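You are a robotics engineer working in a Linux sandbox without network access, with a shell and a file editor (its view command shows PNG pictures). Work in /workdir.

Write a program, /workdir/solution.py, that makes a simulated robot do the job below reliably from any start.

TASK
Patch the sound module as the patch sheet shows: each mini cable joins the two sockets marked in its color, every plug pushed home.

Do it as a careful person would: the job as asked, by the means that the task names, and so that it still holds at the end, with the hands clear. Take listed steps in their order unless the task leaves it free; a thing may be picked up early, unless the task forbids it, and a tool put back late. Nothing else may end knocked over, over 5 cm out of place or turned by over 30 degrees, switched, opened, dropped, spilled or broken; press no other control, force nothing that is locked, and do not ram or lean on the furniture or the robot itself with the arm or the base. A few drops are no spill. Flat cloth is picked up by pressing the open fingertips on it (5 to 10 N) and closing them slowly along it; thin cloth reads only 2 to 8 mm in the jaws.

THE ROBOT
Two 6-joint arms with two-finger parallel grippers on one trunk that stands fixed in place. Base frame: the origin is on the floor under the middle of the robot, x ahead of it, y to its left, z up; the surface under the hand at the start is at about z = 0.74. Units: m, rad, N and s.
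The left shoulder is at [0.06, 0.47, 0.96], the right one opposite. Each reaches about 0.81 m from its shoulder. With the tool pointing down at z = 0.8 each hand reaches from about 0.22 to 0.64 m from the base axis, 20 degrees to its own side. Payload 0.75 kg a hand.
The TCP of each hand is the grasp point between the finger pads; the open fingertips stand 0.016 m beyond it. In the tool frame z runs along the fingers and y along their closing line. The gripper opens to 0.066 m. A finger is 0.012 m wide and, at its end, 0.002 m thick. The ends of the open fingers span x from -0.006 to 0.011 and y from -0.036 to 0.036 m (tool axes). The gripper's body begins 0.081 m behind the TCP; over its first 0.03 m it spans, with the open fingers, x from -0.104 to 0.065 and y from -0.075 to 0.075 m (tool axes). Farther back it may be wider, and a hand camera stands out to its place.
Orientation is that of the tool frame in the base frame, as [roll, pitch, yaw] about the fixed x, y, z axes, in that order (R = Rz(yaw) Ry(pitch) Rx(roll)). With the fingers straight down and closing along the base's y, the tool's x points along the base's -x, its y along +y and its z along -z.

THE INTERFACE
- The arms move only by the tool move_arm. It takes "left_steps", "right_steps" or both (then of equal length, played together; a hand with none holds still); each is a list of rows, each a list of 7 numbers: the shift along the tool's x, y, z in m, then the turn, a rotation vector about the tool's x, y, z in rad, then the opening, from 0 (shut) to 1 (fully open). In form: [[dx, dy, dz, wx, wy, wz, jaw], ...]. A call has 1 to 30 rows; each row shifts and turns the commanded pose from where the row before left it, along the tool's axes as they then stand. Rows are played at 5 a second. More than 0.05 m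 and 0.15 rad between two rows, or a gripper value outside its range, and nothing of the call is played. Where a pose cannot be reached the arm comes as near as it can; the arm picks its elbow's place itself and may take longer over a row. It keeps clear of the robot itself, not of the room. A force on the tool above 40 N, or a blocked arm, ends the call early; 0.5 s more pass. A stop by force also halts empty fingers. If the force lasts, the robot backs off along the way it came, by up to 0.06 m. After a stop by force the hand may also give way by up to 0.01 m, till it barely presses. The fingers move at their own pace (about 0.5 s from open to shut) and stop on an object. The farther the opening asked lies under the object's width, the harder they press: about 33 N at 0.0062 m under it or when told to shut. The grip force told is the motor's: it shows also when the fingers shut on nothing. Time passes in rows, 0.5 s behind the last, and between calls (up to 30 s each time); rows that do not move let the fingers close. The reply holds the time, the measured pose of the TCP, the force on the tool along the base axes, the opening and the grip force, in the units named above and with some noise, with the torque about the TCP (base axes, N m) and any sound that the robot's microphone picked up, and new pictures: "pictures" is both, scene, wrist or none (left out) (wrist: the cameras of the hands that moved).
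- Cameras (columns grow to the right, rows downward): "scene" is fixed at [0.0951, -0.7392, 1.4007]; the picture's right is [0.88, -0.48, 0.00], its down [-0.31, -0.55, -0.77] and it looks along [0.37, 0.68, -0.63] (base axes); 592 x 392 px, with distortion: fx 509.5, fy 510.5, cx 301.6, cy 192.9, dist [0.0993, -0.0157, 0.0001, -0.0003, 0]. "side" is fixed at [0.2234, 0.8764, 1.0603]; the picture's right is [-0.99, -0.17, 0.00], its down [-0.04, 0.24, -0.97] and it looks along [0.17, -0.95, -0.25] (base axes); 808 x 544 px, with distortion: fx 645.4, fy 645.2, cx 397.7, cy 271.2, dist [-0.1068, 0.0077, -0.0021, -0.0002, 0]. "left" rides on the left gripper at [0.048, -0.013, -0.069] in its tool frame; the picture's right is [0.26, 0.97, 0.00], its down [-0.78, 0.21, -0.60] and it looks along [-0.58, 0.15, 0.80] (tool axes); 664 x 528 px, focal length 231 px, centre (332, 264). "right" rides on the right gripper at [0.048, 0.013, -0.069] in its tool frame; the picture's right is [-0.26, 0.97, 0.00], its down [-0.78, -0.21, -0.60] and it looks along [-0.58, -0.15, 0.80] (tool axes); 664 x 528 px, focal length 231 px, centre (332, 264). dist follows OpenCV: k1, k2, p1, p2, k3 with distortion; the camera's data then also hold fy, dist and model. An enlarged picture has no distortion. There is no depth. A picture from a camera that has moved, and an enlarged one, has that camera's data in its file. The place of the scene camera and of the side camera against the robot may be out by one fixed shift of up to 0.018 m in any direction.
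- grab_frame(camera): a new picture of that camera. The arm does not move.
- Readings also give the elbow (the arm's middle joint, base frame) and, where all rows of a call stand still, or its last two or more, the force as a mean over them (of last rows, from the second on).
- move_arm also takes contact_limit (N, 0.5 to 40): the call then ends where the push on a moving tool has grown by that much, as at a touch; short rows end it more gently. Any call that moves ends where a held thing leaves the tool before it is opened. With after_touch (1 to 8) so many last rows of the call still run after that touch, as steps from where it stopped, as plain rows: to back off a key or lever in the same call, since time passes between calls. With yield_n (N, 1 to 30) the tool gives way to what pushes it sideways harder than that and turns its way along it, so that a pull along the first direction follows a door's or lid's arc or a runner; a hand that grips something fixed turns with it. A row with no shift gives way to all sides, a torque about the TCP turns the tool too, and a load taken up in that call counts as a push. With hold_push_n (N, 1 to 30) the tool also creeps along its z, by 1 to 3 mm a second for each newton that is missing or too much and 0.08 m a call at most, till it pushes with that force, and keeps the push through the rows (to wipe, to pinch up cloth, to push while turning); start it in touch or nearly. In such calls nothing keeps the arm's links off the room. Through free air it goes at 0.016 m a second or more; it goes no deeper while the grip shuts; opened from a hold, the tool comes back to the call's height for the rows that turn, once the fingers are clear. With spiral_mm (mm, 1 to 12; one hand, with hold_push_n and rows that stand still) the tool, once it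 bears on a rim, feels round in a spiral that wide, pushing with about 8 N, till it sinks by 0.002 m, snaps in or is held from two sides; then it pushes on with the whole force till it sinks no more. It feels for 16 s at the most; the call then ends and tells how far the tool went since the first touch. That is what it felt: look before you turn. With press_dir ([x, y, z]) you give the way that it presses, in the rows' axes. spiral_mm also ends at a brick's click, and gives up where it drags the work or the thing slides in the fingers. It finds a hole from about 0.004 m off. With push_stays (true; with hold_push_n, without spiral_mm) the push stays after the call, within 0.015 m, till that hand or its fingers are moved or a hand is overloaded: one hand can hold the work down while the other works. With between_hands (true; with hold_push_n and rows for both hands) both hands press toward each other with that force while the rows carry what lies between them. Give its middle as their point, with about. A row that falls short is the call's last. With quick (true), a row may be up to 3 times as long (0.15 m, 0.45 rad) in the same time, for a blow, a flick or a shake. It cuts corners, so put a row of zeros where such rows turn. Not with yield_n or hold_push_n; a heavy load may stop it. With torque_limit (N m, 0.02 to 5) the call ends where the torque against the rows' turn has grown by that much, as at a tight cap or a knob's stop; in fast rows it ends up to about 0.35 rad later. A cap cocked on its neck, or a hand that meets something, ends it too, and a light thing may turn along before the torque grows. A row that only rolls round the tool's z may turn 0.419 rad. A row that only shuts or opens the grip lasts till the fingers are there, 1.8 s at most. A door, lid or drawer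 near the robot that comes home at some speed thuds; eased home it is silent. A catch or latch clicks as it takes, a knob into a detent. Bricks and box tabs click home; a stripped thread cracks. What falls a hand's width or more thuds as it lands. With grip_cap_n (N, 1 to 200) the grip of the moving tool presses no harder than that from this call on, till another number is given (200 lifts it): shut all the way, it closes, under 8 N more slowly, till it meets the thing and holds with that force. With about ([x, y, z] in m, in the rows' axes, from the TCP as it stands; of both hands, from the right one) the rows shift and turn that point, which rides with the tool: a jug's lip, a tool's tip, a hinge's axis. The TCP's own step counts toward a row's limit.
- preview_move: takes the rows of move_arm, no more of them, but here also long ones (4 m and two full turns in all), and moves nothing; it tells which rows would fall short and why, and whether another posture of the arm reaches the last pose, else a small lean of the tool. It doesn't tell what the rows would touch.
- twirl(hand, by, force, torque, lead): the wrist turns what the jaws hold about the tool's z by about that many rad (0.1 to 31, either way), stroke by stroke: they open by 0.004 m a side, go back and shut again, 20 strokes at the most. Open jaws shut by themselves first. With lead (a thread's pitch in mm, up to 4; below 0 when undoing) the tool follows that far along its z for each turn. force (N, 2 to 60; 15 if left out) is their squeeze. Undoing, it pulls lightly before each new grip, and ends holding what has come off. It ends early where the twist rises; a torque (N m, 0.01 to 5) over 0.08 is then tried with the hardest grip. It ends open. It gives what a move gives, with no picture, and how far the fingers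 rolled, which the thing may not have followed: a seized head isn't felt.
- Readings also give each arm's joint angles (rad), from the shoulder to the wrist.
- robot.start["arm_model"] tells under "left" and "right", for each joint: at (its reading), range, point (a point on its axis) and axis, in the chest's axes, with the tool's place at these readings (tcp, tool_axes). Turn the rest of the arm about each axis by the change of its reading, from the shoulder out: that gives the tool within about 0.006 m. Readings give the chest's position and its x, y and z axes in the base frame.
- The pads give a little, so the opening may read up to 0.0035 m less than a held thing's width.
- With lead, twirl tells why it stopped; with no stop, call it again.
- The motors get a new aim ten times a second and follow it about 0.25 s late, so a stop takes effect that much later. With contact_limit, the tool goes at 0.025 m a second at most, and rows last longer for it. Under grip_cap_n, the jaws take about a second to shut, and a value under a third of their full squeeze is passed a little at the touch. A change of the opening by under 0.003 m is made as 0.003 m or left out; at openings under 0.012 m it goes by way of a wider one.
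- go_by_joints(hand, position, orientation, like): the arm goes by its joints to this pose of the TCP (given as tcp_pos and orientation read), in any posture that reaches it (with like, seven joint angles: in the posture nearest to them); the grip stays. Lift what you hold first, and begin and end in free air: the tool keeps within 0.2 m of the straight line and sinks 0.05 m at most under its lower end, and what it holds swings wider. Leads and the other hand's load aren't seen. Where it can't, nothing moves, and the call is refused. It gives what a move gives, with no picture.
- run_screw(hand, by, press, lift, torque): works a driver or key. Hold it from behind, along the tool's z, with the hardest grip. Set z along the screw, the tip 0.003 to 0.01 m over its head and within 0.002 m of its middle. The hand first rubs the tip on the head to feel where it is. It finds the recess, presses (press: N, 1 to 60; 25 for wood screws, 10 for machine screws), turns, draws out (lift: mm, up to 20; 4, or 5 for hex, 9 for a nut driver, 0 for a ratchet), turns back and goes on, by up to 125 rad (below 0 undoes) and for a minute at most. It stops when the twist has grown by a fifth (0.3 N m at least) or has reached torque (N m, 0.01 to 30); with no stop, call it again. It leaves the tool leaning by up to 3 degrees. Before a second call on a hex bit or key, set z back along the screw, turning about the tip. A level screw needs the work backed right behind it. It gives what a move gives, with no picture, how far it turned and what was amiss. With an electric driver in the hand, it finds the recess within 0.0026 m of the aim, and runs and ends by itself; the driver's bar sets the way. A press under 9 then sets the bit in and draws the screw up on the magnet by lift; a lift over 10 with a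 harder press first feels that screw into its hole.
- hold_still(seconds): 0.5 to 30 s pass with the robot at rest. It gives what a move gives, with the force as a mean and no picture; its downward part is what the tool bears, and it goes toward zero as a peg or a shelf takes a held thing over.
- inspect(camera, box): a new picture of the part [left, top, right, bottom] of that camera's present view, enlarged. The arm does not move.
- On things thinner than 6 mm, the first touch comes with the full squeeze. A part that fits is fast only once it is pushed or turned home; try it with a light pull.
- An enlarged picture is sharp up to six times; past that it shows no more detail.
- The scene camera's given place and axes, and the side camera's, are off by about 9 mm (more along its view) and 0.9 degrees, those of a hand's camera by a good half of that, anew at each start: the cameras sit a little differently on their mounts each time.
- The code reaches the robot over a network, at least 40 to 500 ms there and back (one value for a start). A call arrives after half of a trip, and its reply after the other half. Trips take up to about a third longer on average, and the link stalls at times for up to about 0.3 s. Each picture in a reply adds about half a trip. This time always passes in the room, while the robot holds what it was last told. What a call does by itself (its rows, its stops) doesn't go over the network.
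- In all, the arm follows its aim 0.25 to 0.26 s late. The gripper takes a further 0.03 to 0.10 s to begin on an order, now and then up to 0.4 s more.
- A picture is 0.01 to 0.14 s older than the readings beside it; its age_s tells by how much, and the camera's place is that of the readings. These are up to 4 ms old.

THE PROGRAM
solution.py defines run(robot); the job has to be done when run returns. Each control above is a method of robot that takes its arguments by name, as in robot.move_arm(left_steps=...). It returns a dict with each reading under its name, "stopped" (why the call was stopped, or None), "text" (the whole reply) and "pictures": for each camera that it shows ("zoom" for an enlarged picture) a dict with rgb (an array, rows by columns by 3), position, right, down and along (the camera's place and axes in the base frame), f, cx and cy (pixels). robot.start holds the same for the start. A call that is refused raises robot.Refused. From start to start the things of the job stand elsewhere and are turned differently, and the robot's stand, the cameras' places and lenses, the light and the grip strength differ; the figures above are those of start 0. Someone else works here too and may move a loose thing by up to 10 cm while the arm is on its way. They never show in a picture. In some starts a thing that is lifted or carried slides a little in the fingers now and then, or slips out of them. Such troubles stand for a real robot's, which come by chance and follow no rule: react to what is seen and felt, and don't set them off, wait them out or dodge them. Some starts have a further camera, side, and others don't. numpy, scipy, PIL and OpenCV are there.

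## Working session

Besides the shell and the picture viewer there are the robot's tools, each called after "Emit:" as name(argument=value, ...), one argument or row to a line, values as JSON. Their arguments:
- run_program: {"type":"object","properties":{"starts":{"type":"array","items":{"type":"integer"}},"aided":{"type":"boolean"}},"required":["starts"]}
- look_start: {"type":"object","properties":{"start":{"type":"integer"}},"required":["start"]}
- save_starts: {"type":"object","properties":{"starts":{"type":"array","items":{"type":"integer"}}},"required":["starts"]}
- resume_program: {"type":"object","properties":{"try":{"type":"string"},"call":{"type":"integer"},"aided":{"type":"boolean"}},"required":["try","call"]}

Start 0 reads:
time: 0.0
left_tcp_pos: [0.3367, 0.1102, 1.0241]
left_orientation: [3.129, -0.007, 3.14]
left_wrist_force: [1.2, 0.3, -0.6]
left_moment: [-0.01, 0.05, -0.03]
left_opening: 0.0661
left_finger_force: 0.0
left_joint angles: [0.916, 0.342, 0.0, 1.225, 0.0, 1.588, 0.915]
left_elbow: [0.1552, 0.3459, 1.223]
right_tcp_pos: [0.3147, -0.1628, 1.0537]
right_orientation: [-3.133, -0.009, -3.14]
right_wrist_force: [0.6, -0.4, -0.8]
right_moment: [-0.02, -0.02, 0.02]
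right_opening: 0.0661
right_finger_force: 0.0
right_joint angles: [0.878, 0.143, 0.0, 1.41, 0.002, 1.6, 0.876]
right_elbow: [0.1251, -0.3921, 1.2479]
chest position: [0.0, 0.0001, 0.9601]
chest axes: [[1.0, 0.0, 0.0], [0.0, 1.0, 0.0], [0.0, 0.0, 1.0]]
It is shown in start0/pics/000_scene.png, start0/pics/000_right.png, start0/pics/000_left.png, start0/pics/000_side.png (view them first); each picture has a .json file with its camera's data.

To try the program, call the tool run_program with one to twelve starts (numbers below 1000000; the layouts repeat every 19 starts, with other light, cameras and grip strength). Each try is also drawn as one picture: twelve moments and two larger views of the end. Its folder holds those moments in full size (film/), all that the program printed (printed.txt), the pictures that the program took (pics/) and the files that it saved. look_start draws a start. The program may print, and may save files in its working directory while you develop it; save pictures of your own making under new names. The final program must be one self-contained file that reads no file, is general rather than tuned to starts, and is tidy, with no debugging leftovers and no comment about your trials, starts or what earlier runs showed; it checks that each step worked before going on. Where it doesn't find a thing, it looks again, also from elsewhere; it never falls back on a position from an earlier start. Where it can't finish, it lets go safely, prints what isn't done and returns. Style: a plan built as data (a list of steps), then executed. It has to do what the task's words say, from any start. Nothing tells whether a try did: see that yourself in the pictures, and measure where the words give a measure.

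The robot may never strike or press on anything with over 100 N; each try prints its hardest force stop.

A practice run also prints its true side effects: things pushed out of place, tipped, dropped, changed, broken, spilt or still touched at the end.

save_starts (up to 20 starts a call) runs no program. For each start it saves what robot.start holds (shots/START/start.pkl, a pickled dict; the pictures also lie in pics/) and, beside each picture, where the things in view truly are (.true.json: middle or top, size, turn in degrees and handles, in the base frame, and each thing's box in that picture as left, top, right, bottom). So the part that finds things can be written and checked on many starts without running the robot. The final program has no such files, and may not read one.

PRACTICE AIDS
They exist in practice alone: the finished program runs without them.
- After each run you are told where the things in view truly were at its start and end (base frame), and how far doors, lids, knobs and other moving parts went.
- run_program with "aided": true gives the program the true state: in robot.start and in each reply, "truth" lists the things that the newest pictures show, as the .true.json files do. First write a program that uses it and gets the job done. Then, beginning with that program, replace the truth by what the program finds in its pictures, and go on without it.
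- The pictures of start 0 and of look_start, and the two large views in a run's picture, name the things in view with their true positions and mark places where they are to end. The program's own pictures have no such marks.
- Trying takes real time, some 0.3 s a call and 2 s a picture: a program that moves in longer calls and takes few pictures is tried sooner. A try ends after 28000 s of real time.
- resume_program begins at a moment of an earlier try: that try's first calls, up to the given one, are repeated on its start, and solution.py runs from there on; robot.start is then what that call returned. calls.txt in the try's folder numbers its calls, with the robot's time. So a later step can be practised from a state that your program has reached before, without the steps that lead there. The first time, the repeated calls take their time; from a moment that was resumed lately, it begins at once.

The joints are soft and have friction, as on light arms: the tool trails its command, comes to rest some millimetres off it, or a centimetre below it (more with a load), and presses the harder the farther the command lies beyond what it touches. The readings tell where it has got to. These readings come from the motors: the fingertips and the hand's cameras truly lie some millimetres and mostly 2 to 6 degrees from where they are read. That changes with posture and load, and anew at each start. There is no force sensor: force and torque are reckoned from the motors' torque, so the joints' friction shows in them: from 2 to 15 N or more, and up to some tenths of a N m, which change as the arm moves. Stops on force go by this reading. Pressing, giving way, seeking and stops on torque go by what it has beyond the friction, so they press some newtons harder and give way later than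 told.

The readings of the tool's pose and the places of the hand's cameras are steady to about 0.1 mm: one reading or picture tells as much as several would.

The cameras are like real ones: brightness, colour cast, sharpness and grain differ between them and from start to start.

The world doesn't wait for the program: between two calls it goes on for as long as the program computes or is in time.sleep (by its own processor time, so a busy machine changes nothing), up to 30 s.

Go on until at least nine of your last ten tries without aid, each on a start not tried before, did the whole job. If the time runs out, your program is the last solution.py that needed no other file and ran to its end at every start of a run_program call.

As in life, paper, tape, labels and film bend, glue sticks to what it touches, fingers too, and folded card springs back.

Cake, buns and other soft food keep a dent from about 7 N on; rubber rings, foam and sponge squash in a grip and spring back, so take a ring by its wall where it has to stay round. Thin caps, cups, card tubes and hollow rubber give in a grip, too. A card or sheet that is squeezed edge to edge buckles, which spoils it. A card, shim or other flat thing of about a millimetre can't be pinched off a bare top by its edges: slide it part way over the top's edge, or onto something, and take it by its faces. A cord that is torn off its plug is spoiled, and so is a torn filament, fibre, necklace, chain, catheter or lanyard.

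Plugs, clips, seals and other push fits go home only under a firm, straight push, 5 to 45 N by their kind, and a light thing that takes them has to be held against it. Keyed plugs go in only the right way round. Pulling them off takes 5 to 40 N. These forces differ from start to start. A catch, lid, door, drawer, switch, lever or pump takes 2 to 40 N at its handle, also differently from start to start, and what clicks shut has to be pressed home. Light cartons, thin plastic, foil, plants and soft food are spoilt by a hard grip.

```bash
cd /workdir; ls -laR . | head -60; cat start0/pics/*.json; nproc; free -g; python3 -V; pip list 2>/dev/null
```

```text
.:
total 16
drwxr-xr-x  4 agent agent 4096 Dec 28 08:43 .
drwxr-xr-x 22 root  root  4096 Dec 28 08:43 ..
drwxr-xr-x  2 agent agent 4096 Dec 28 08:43 pics
drwxr-xr-x  3 agent agent 4096 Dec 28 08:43 start0

./pics:
total 8
drwxr-xr-x 2 agent agent 4096 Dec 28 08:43 .
drwxr-xr-x 4 agent agent 4096 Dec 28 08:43 ..

./start0:
total 12
drwxr-xr-x 3 agent agent 4096 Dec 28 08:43 .
drwxr-xr-x 4 agent agent 4096 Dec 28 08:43 ..
drwxr-xr-x 2 agent agent 4096 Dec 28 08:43 pics

./start0/pics:
total 2112
drwxr-xr-x 2 agent agent   4096 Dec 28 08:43 .
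drwxr-xr-x 3 agent agent   4096 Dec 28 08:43 ..
-rw-r--r-- 1 agent agent    196 Jan  1  1970 000_left.json
-rw-r--r-- 1 agent agent 556939 Jan  1  1970 000_left.png
-rw-r--r-- 1 agent agent    200 Jan  1  1970 000_right.json
-rw-r--r-- 1 agent agent 517271 Jan  1  1970 000_right.png
-rw-r--r-- 1 agent agent    277 Jan  1  1970 000_scene.json
-rw-r--r-- 1 agent agent 372099 Jan  1  1970 000_scene.png
-rw-r--r-- 1 agent agent    277 Jan  1  1970 000_side.json
-rw-r--r-- 1 agent agent 686693 Jan  1  1970 000_side.png
{"position": [0.2895, 0.0977, 1.0932], "right": [-0.2548, 0.967, 0.0135], "down": [0.7795, 0.1971, 0.5945], "along": [0.5722, 0.1619, -0.804], "f": 230.8, "cx": 332.0, "cy": 264.0, "age_s": 0.022}{"position": [0.2672, -0.1489, 1.1241], "right": [0.2544, 0.967, -0.0099], "down": [0.7804, -0.1992, 0.5928], "along": [0.5713, -0.1585, -0.8053], "f": 230.8, "cx": 332.0, "cy": 264.0, "age_s": 0.027}{"position": [0.0951, -0.7392, 1.4007], "right": [0.8756, -0.4831, 0.0], "down": [-0.3057, -0.5541, -0.7743], "along": [0.374, 0.6779, -0.6329], "f": 509.5, "cx": 301.6, "cy": 192.9, "fy": 510.5, "dist": [0.0993, -0.0157, 0.0001, -0.0003, 0], "model": "radial", "age_s": 0.095}{"position": [0.2234, 0.8764, 1.0603], "right": [-0.9854, -0.1704, 0.0], "down": [-0.042, 0.2426, -0.9692], "along": [0.1652, -0.955, -0.2462], "f": 645.4, "cx": 397.7, "cy": 271.2, "fy": 645.2, "dist": [-0.1068, 0.0077, -0.0021, -0.0002, 0], "model": "radial", "age_s": 0.076}2
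               total        used        free      shared  buff/cache   available
Mem:               3           0           3           0           0           3
Swap:              0           0           0
Python 3.13.15
```

View /workdir/start0/pics/000_scene.png

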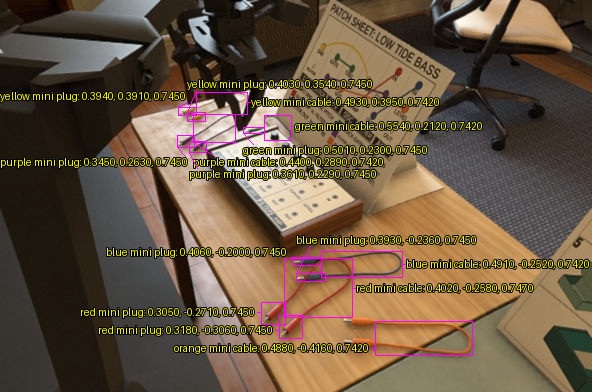

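View /workdir/start0/pics/000_right.png

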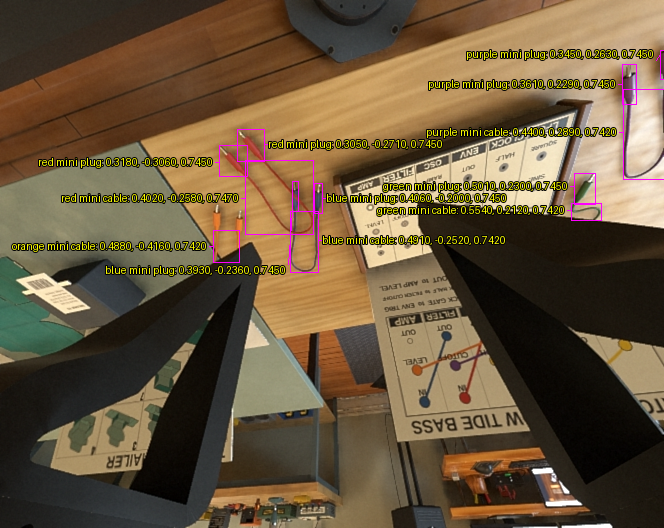

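View /workdir/start0/pics/000_left.png

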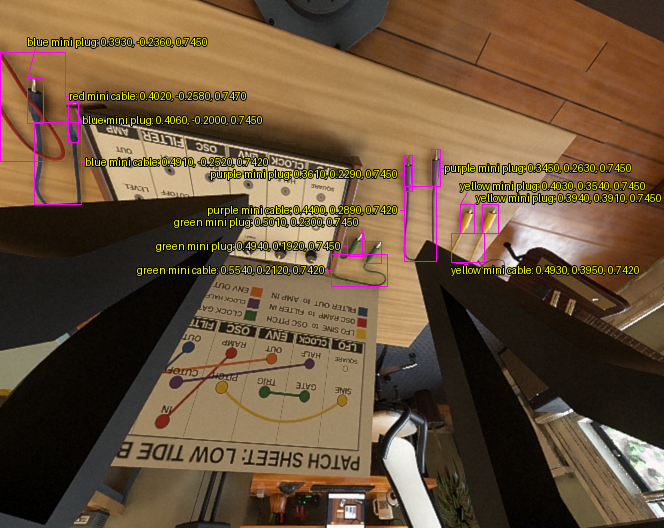

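View /workdir/start0/pics/000_side.png

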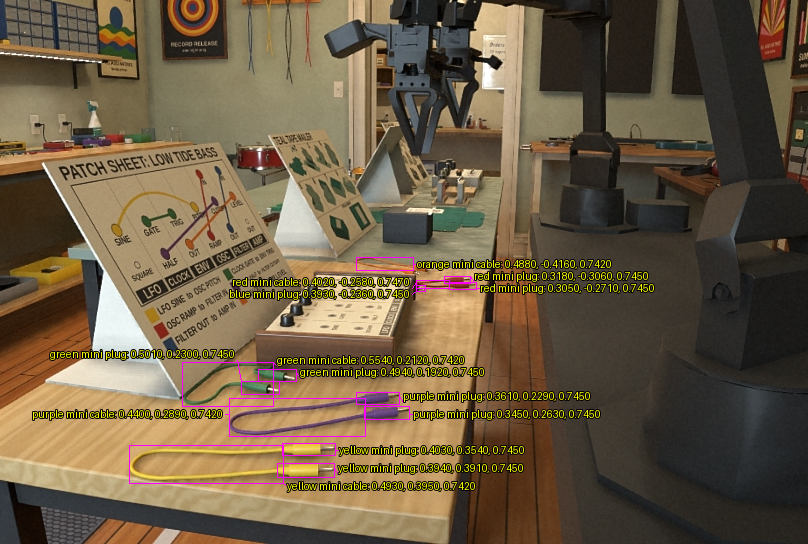

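Emit:
save_starts(
  starts=[0,1,2,3,4,5,6,7,8,9,10,11,12,13,14,15,16,17,18],
)

```text
shots/0: start.pkl, pics/000_scene.true.json, pics/000_right.true.json, pics/000_left.true.json, pics/000_side.true.json
shots/1: start.pkl, pics/000_scene.true.json, pics/000_right.true.json, pics/000_left.true.json, pics/000_side.true.json
shots/2: start.pkl, pics/000_scene.true.json, pics/000_right.true.json, pics/000_left.true.json, pics/000_side.true.json
shots/3: start.pkl, pics/000_scene.true.json, pics/000_right.true.json, pics/000_left.true.json, pics/000_side.true.json
shots/4: start.pkl, pics/000_scene.true.json, pics/000_right.true.json, pics/000_left.true.json, pics/000_side.true.json
shots/5: start.pkl, pics/000_scene.true.json, pics/000_right.true.json, pics/000_left.true.json, pics/000_side.true.json
shots/6: start.pkl, pics/000_scene.true.json, pics/000_right.true.json, pics/000_left.true.json, pics/000_side.true.json
shots/7: start.pkl, pics/000_scene.true.json, pics/000_right.true.json, pics/000_left.true.json, pics/000_side.true.json
shots/8: start.pkl, pics/000_scene.true.json, pics/000_right.true.json, pics/000_left.true.json, pics/000_side.true.json
shots/9: start.pkl, pics/000_scene.true.json, pics/000_right.true.json, pics/000_left.true.json, pics/000_side.true.json
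shots/10: start.pkl, pics/000_scene.true.json, pics/000_right.true.json, pics/000_left.true.json, pics/000_side.true.json
shots/11: start.pkl, pics/000_scene.true.json, pics/000_right.true.json, pics/000_left.true.json, pics/000_side.true.json
shots/12: start.pkl, pics/000_scene.true.json, pics/000_right.true.json, pics/000_left.true.json, pics/000_side.true.json
shots/13: start.pkl, pics/000_scene.true.json, pics/000_right.true.json, pics/000_left.true.json, pics/000_side.true.json
shots/14: start.pkl, pics/000_scene.true.json, pics/000_right.true.json, pics/000_left.true.json, pics/000_side.true.json
shots/15: start.pkl, pics/000_scene.true.json, pics/000_right.true.json, pics/000_left.true.json, pics/000_side.true.json
shots/16: start.pkl, pics/000_scene.true.json, pics/000_right.true.json, pics/000_left.true.json, pics/000_side.true.json
shots/17: start.pkl, pics/000_scene.true.json, pics/000_right.true.json, pics/000_left.true.json, pics/000_side.true.json
shots/18: start.pkl, pics/000_scene.true.json, pics/000_right.true.json, pics/000_left.true.json, pics/000_side.true.json
```

```bash
cd /workdir; ls -R shots | head -40; python3 -c "
import numpy, scipy, cv2, PIL; print(numpy.__version__, scipy.__version__, cv2.__version__, PIL.__version__)"; python3 -c "import matplotlib" ; which gcc g++
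```

```text
shots:
0
1
10
11
12
13
14
15
16
17
18
2
3
4
5
6
7
8
9

shots/0:
pics
start.pkl

shots/0/pics:
000_left.json
000_left.png
000_left.true.json
000_right.json
000_right.png
000_right.true.json
000_scene.json
000_scene.png
000_scene.true.json
000_side.json
000_side.png
000_side.true.json

shots/1:
2.3.5 1.16.1 4.12.0 12.3.0Traceback (most recent call last):
  File "<string>", line 1, in <module>
    import matplotlib
ModuleNotFoundError: No module named 'matplotlib'
which: no gcc in (/usr/local/sbin:/usr/local/bin:/usr/sbin:/usr/bin:/sbin:/bin)
which: no g++ in (/usr/local/sbin:/usr/local/bin:/usr/sbin:/usr/bin:/sbin:/bin)
```

```bash
cd /workdir; cat shots/0/pics/000_scene.true.json; echo; python3 -c "
import pickle
s=pickle.load(open('shots/0/start.pkl','rb'))
for k,v in s.items():
    if k=='pictures':
        for c,p in v.items(): print(c,{a:(b if a!='rgb' else b.shape) for a,b in p.items()})
    else: print(k,v)
"
```

```text
{"time_s": 0.0, "things": [{"name": "yellow mini cable", "centre": [0.493, 0.395, 0.742], "corners": [[0.549, 0.423, 0.742], [0.417, 0.396, 0.745], [0.426, 0.359, 0.745], [0.555, 0.39, 0.742]], "top_z": 0.745, "box": [196, 92, 247, 114]}, {"name": "yellow mini plug", "centre": [0.394, 0.391, 0.745], "size": [0.011, 0.011, 0.05], "yaw": -76.0, "tilt": 90, "foot_top_z": [0.74, 0.751], "box": [178, 107, 196, 115]}, {"name": "yellow mini plug", "centre": [0.403, 0.354, 0.745], "size": [0.011, 0.011, 0.05], "yaw": -76.0, "tilt": 90, "foot_top_z": [0.74, 0.751], "box": [187, 112, 205, 121]}, {"name": "green mini cable", "centre": [0.554, 0.212, 0.742], "corners": [[0.556, 0.276, 0.742], [0.514, 0.159, 0.742], [0.563, 0.164, 0.742], [0.576, 0.272, 0.742]], "top_z": 0.745, "box": [264, 115, 291, 140]}, {"name": "green mini plug", "centre": [0.501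, 0.23, 0.745], "size": [0.011, 0.011, 0.05], "yaw": -100.0, "tilt": 90, "foot_top_z": [0.74, 0.751], "box": [243, 127, 264, 133]}, {"name": "green mini plug", "centre": [0.494, 0.192, 0.745], "size": [0.011, 0.011, 0.05], "yaw": -100.0, "tilt": 90, "foot_top_z": [0.74, 0.751]}, {"name": "red mini cable", "centre": [0.402, -0.258, 0.747], "corners": [[0.446, -0.222, 0.752], [0.327, -0.263, 0.745], [0.339, -0.299, 0.745], [0.458, -0.26, 0.746]], "top_z": 0.755, "box": [284, 258, 352, 317]}, {"name": "red mini plug", "centre": [0.305, -0.271, 0.745], "size": [0.011, 0.011, 0.05], "yaw": -70.0, "tilt": 90, "foot_top_z": [0.74, 0.751], "box": [261, 302, 285, 324]}, {"name": "red mini plug", "centre": [0.318, -0.306, 0.745], "size": [0.011, 0.011, 0.05], "yaw": -70.0, "tilt": 90, "foot_top_z": [0.74, 0.751], "box": [279, 315, 302, 338]}, {"name": "purple mini cable", "centre": [0.44, 0.289, 0.742], "corners": [[0.488, 0.328, 0.742], [0.365, 0.273, 0.745], [0.382, 0.239, 0.745], [0.502, 0.298, 0.742]], "top_z": 0.745, "box": [193, 114, 235, 142]}, {"name": "purple mini plug", "centre": [0.345, 0.263, 0.745], "size": [0.011, 0.011, 0.05], "yaw": -64.0, "tilt": 90, "foot_top_z": [0.74, 0.751], "box": [177, 135, 194, 147]}, {"name": "purple mini plug", "centre": [0.361, 0.229, 0.745], "size": [0.011, 0.011, 0.05], "yaw": -64.0, "tilt": 90, "foot_top_z": [0.74, 0.751], "box": [189, 141, 206, 152]}, {"name": "blue mini cable", "centre": [0.491, -0.252, 0.742], "corners": [[0.428, -0.208, 0.745], [0.415, -0.244, 0.745], [0.539, -0.288, 0.742], [0.553, -0.259, 0.742]], "top_z": 0.745, "box": [321, 251, 402, 277]}, {"name": "blue mini plug", "centre": [0.406, -0.2, 0.745], "size": [0.011, 0.011, 0.05], "yaw": -110.0, "tilt": 90, "foot_top_z": [0.74, 0.751], "box": [293, 257, 321, 265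]}, {"name": "blue mini plug", "centre": [0.393, -0.236, 0.745], "size": [0.011, 0.011, 0.05], "yaw": -110.0, "tilt": 90, "foot_top_z": [0.74, 0.751], "box": [296, 273, 325, 281]}, {"name": "orange mini cable", "centre": [0.488, -0.416, 0.742], "corners": [[0.435, -0.361, 0.745], [0.415, -0.393, 0.745], [0.527, -0.464, 0.742], [0.546, -0.436, 0.742]], "top_z": 0.745, "box": [375, 321, 472, 355]}]}
stopped None
text time: 0.0
left_tcp_pos: [0.3367, 0.1102, 1.0241]
left_orientation: [3.129, -0.007, 3.14]
left_wrist_force: [1.2, 0.3, -0.6]
left_moment: [-0.01, 0.05, -0.03]
left_opening: 0.0661
left_finger_force: 0.0
left_joint angles: [0.916, 0.342, 0.0, 1.225, 0.0, 1.588, 0.915]
left_elbow: [0.1552, 0.3459, 1.223]
right_tcp_pos: [0.3147, -0.1628, 1.0537]
right_orientation: [-3.133, -0.009, -3.14]
right_wrist_force: [0.6, -0.4, -0.8]
right_moment: [-0.02, -0.02, 0.02]
right_opening: 0.0661
right_finger_force: 0.0
right_joint angles: [0.878, 0.143, 0.0, 1.41, 0.002, 1.6, 0.876]
right_elbow: [0.1251, -0.3921, 1.2479]
chest position: [0.0, 0.0001, 0.9601]
chest axes: [[1.0, 0.0, 0.0], [0.0, 1.0, 0.0], [0.0, 0.0, 1.0]]
time 0.0
left_tcp_pos [0.3367, 0.1102, 1.0241]
left_orientation [3.129, -0.007, 3.14]
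left_wrist_force [1.2, 0.3, -0.6]
left_moment [-0.01, 0.05, -0.03]
left_opening 0.0661
left_finger_force 0.0
left_joint angles [0.916, 0.342, 0.0, 1.225, 0.0, 1.588, 0.915]
left_elbow [0.1552, 0.3459, 1.223]
right_tcp_pos [0.3147, -0.1628, 1.0537]
right_orientation [-3.133, -0.009, -3.14]
right_wrist_force [0.6, -0.4, -0.8]
right_moment [-0.02, -0.02, 0.02]
right_opening 0.0661
right_finger_force 0.0
right_joint angles [0.878, 0.143, 0.0, 1.41, 0.002, 1.6, 0.876]
right_elbow [0.1251, -0.3921, 1.2479]
chest position [0.0, 0.0001, 0.9601]
chest axes [[1.0, 0.0, 0.0], [0.0, 1.0, 0.0], [0.0, 0.0, 1.0]]
scene {'position': array([ 0.0951, -0.7392,  1.4007]), 'right': array([ 0.8756, -0.4831,  0.    ]), 'down': array([-0.3057, -0.5541, -0.7743]), 'along': array([ 0.374 ,  0.6779, -0.6329]), 'f': 509.5, 'cx': 301.6, 'cy': 192.9, 'fy': 510.5, 'dist': array([ 0.0993, -0.0157,  0.0001, -0.0003,  0.    ]), 'model': 'radial', 'age_s': 0.095, 'rgb': (392, 592, 3)}
right {'position': array([ 0.2672, -0.1489,  1.1241]), 'right': array([ 0.2544,  0.967 , -0.0099]), 'down': array([ 0.7804, -0.1992,  0.5928]), 'along': array([ 0.5713, -0.1585, -0.8053]), 'f': 230.8, 'cx': 332.0, 'cy': 264.0, 'age_s': 0.027, 'rgb': (528, 664, 3)}
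left {'position': array([0.2895, 0.0977, 1.0932]), 'right': array([-0.2548,  0.967 ,  0.0135]), 'down': array([0.7795, 0.1971, 0.5945]), 'along': array([ 0.5722,  0.1619, -0.804 ]), 'f': 230.8, 'cx': 332.0, 'cy': 264.0, 'age_s': 0.022, 'rgb': (528, 664, 3)}
side {'position': array([0.2234, 0.8764, 1.0603]), 'right': array([-0.9854, -0.1704,  0.    ]), 'down': array([-0.042 ,  0.2426, -0.9692]), 'along': array([ 0.1652, -0.955 , -0.2462]), 'f': 645.4, 'cx': 397.7, 'cy': 271.2, 'fy': 645.2, 'dist': array([-0.1068,  0.0077, -0.0021, -0.0002,  0.    ]), 'model': 'radial', 'age_s': 0.076, 'rgb': (544, 808, 3)}
arm_model {'left': {'at': [0.9156, 0.34191, 0.0, 1.22522, -0.00035, 1.58877, 0.91368], 'range': [[-3.05433, 3.05433], [-1.81514, 1.22173], [0.0, 0.0], [0.03491, 3.10669], [-3.05433, 3.05433], [-1.8326, 2.19911], [-3.05433, 3.05433]], 'point': [[0.06, 0.47, -0.0481], [0.06, 0.47, 0.0], [0.06, 0.47, 0.0], [0.1555, 0.3458, 0.2627], [0.2774, 0.1872, 0.2634], [0.3383, 0.1079, 0.2638], [0.3374, 0.1091, 0.159]], 'axis': [[0.0, 0.0, -1.0], [0.7929, 0.6094, 0.0], [0.0, 0.0, 0.0], [0.7929, 0.6094, 0.0], [-0.6094, 0.7929, -0.0037], [0.7929, 0.6094, 0.0003], [0.0085, -0.0115, 0.9999]], 'slides': [False, False, False, False, False, False, False], 'tcp': [0.3367, 0.1102, 0.064], 'tool_axes': [[-1.0, 0.001, 0.0077], [0.0011, 0.9999, 0.0115], [-0.0077, 0.0115, -0.9999]]}, 'right': {'at': [0.87808, 0.14347, 0.0, 1.4104, 0.00175, 1.60117, 0.87563], 'range': [[-3.05433, 3.05433], [-1.81514, 1.22173], [0.0, 0.0], [0.03491, 3.10669], [-3.05433, 3.05433], [-1.8326, 2.19911], [-3.05433, 3.05433]], 'point': [[0.06, -0.47, -0.048], [0.06, -0.47, 0.0], [0.06, -0.47, 0.0], [0.125, -0.3916, 0.2884], [0.2528, -0.2378, 0.2918], [0.3166, -0.1608, 0.2935], [0.3156, -0.1618, 0.1887]], 'axis': [[0.0, 0.0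, 1.0], [-0.7695, 0.6386, 0.0], [0.0, 0.0, 0.0], [-0.7695, 0.6386, 0.0], [0.6386, 0.7694, 0.0169], [-0.7695, 0.6386, 0.0017], [-0.0099, -0.0092, -0.9999]], 'slides': [False, False, False, False, False, False, False], 'tcp': [0.3147, -0.1627, 0.0937], 'tool_axes': [[-1.0, -0.0016, 0.0091], [-0.0017, 1.0, -0.0092], [-0.0091, -0.0092, -0.9999]]}}
```

```bash
cd /workdir; mkdir -p v; python3 -c "
import pickle,cv2,numpy as np
for cam in ['scene','side']:
  ims=[]
  for i in range(19):
    s=pickle.load(open(f'shots/{i}/start.pkl','rb'))
    print(i,{c:(p['rgb'].shape,p['position'],p['f']) for c,p in s['pictures'].items() if c in('scene','side')}) if cam=='scene' else 0
    if cam in s['pictures']:
      im=cv2.resize(s['pictures'][cam]['rgb'],(592,392))[:,:,::-1].copy(); cv2.putText(im,str(i),(5,30),0,1,(0,255,255),2); ims.append(im)
  while len(ims)%9: ims.append(ims[0]*0)
  for k in range(len(ims)//9):
    cv2.imwrite(f'v/{cam}{k}.png',np.vstack([np.hstack(ims[9*k+3*r:9*k+3*r+3]) for r in range(3)]))
"; ls v
```

```text
0 {'scene': ((392, 592, 3), array([ 0.0951, -0.7392,  1.4007]), 509.5), 'side': ((544, 808, 3), array([0.2234, 0.8764, 1.0603]), 645.4)}
1 {'scene': ((392, 592, 3), array([ 0.9563, -0.0633,  1.4812]), 492.2), 'side': ((544, 808, 3), array([-0.256 ,  0.4701,  1.2437]), 654.7)}
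2 {'scene': ((392, 592, 3), array([ 0.3315, -0.8174,  1.0816]), 464.7), 'side': ((544, 808, 3), array([0.053 , 0.1065, 1.778 ]), 674.4)}
3 {'scene': ((392, 592, 3), array([0.0162, 0.7364, 1.1596]), 519.3), 'side': ((544, 808, 3), array([ 0.2216, -0.7346,  1.0536]), 610.1)}
4 {'scene': ((392, 592, 3), array([-0.2441, -0.5398,  1.2387]), 519.3), 'side': ((544, 808, 3), array([-0.3683,  1.4135,  1.5107]), 677.8)}
5 {'scene': ((392, 592, 3), array([0.0495, 0.903 , 1.0772]), 519.3), 'side': ((544, 808, 3), array([-0.2554, -0.5078,  1.0805]), 677.8)}
6 {'scene': ((392, 592, 3), array([0.06  , 0.7913, 1.2928]), 519.3), 'side': ((544, 808, 3), array([-0.1592,  1.4396,  1.5988]), 677.8)}
7 {'scene': ((392, 592, 3), array([0.0865, 0.9515, 1.1701]), 519.3), 'side': ((544, 808, 3), array([ 0.3192, -0.7536,  1.169 ]), 623.7)}
8 {'scene': ((392, 592, 3), array([ 0.9925, -0.0096,  1.4249]), 495.2), 'side': ((544, 808, 3), array([ 0.0862, -0.8487,  1.1143]), 592.2)}
9 {'scene': ((392, 592, 3), array([ 0.2563, -0.7972,  1.0738]), 519.3), 'side': ((544, 808, 3), array([-0.0164,  0.9464,  1.0749]), 677.8)}
10 {'scene': ((392, 592, 3), array([ 0.9774, -0.0337,  1.4011]), 465.5), 'side': ((544, 808, 3), array([-0.2983, -0.4679,  1.1735]), 677.8)}
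11 {'scene': ((392, 592, 3), array([0.8752, 0.1591, 1.5353]), 472.5), 'side': ((544, 808, 3), array([-0.073 ,  0.008 ,  1.7524]), 663.6)}
12 {'scene': ((392, 592, 3), array([0.9995, 0.111 , 1.5382]), 510.5), 'side': ((544, 808, 3), array([0.0804, 0.6491, 1.2271]), 659.9)}
13 {'scene': ((392, 592, 3), array([ 0.1116, -0.6912,  1.3917]), 519.3), 'side': ((544, 808, 3), array([0.1427, 0.8867, 1.221 ]), 651.6)}
14 {'scene': ((392, 592, 3), array([0.1931, 0.8273, 1.1749]), 519.3), 'side': ((544, 808, 3), array([ 0.8783, -0.8   ,  1.173 ]), 577.2)}
15 {'scene': ((392, 592, 3), array([0.6191, 0.2183, 1.709 ]), 509.7), 'side': ((544, 808, 3), array([ 0.0947, -0.7441,  1.0645]), 611.3)}
16 {'scene': ((392, 592, 3), array([ 0.6746, -0.0436,  1.7162]), 494.7), 'side': ((544, 808, 3), array([ 0.1484, -0.7857,  1.1789]), 620.4)}
17 {'scene': ((392, 592, 3), array([-0.2932, -0.5303,  1.1623]), 519.3), 'side': ((544, 808, 3), array([ 0.6383, -0.6767,  1.1597]), 579.7)}
18 {'scene': ((392, 592, 3), array([0.985 , 0.2   , 1.5093]), 494.5), 'side': ((544, 808, 3), array([ 0.1471, -0.8693,  1.1539]), 669.9)}
scene0.png
scene1.png
scene2.png
side0.png
side1.png
side2.png
```

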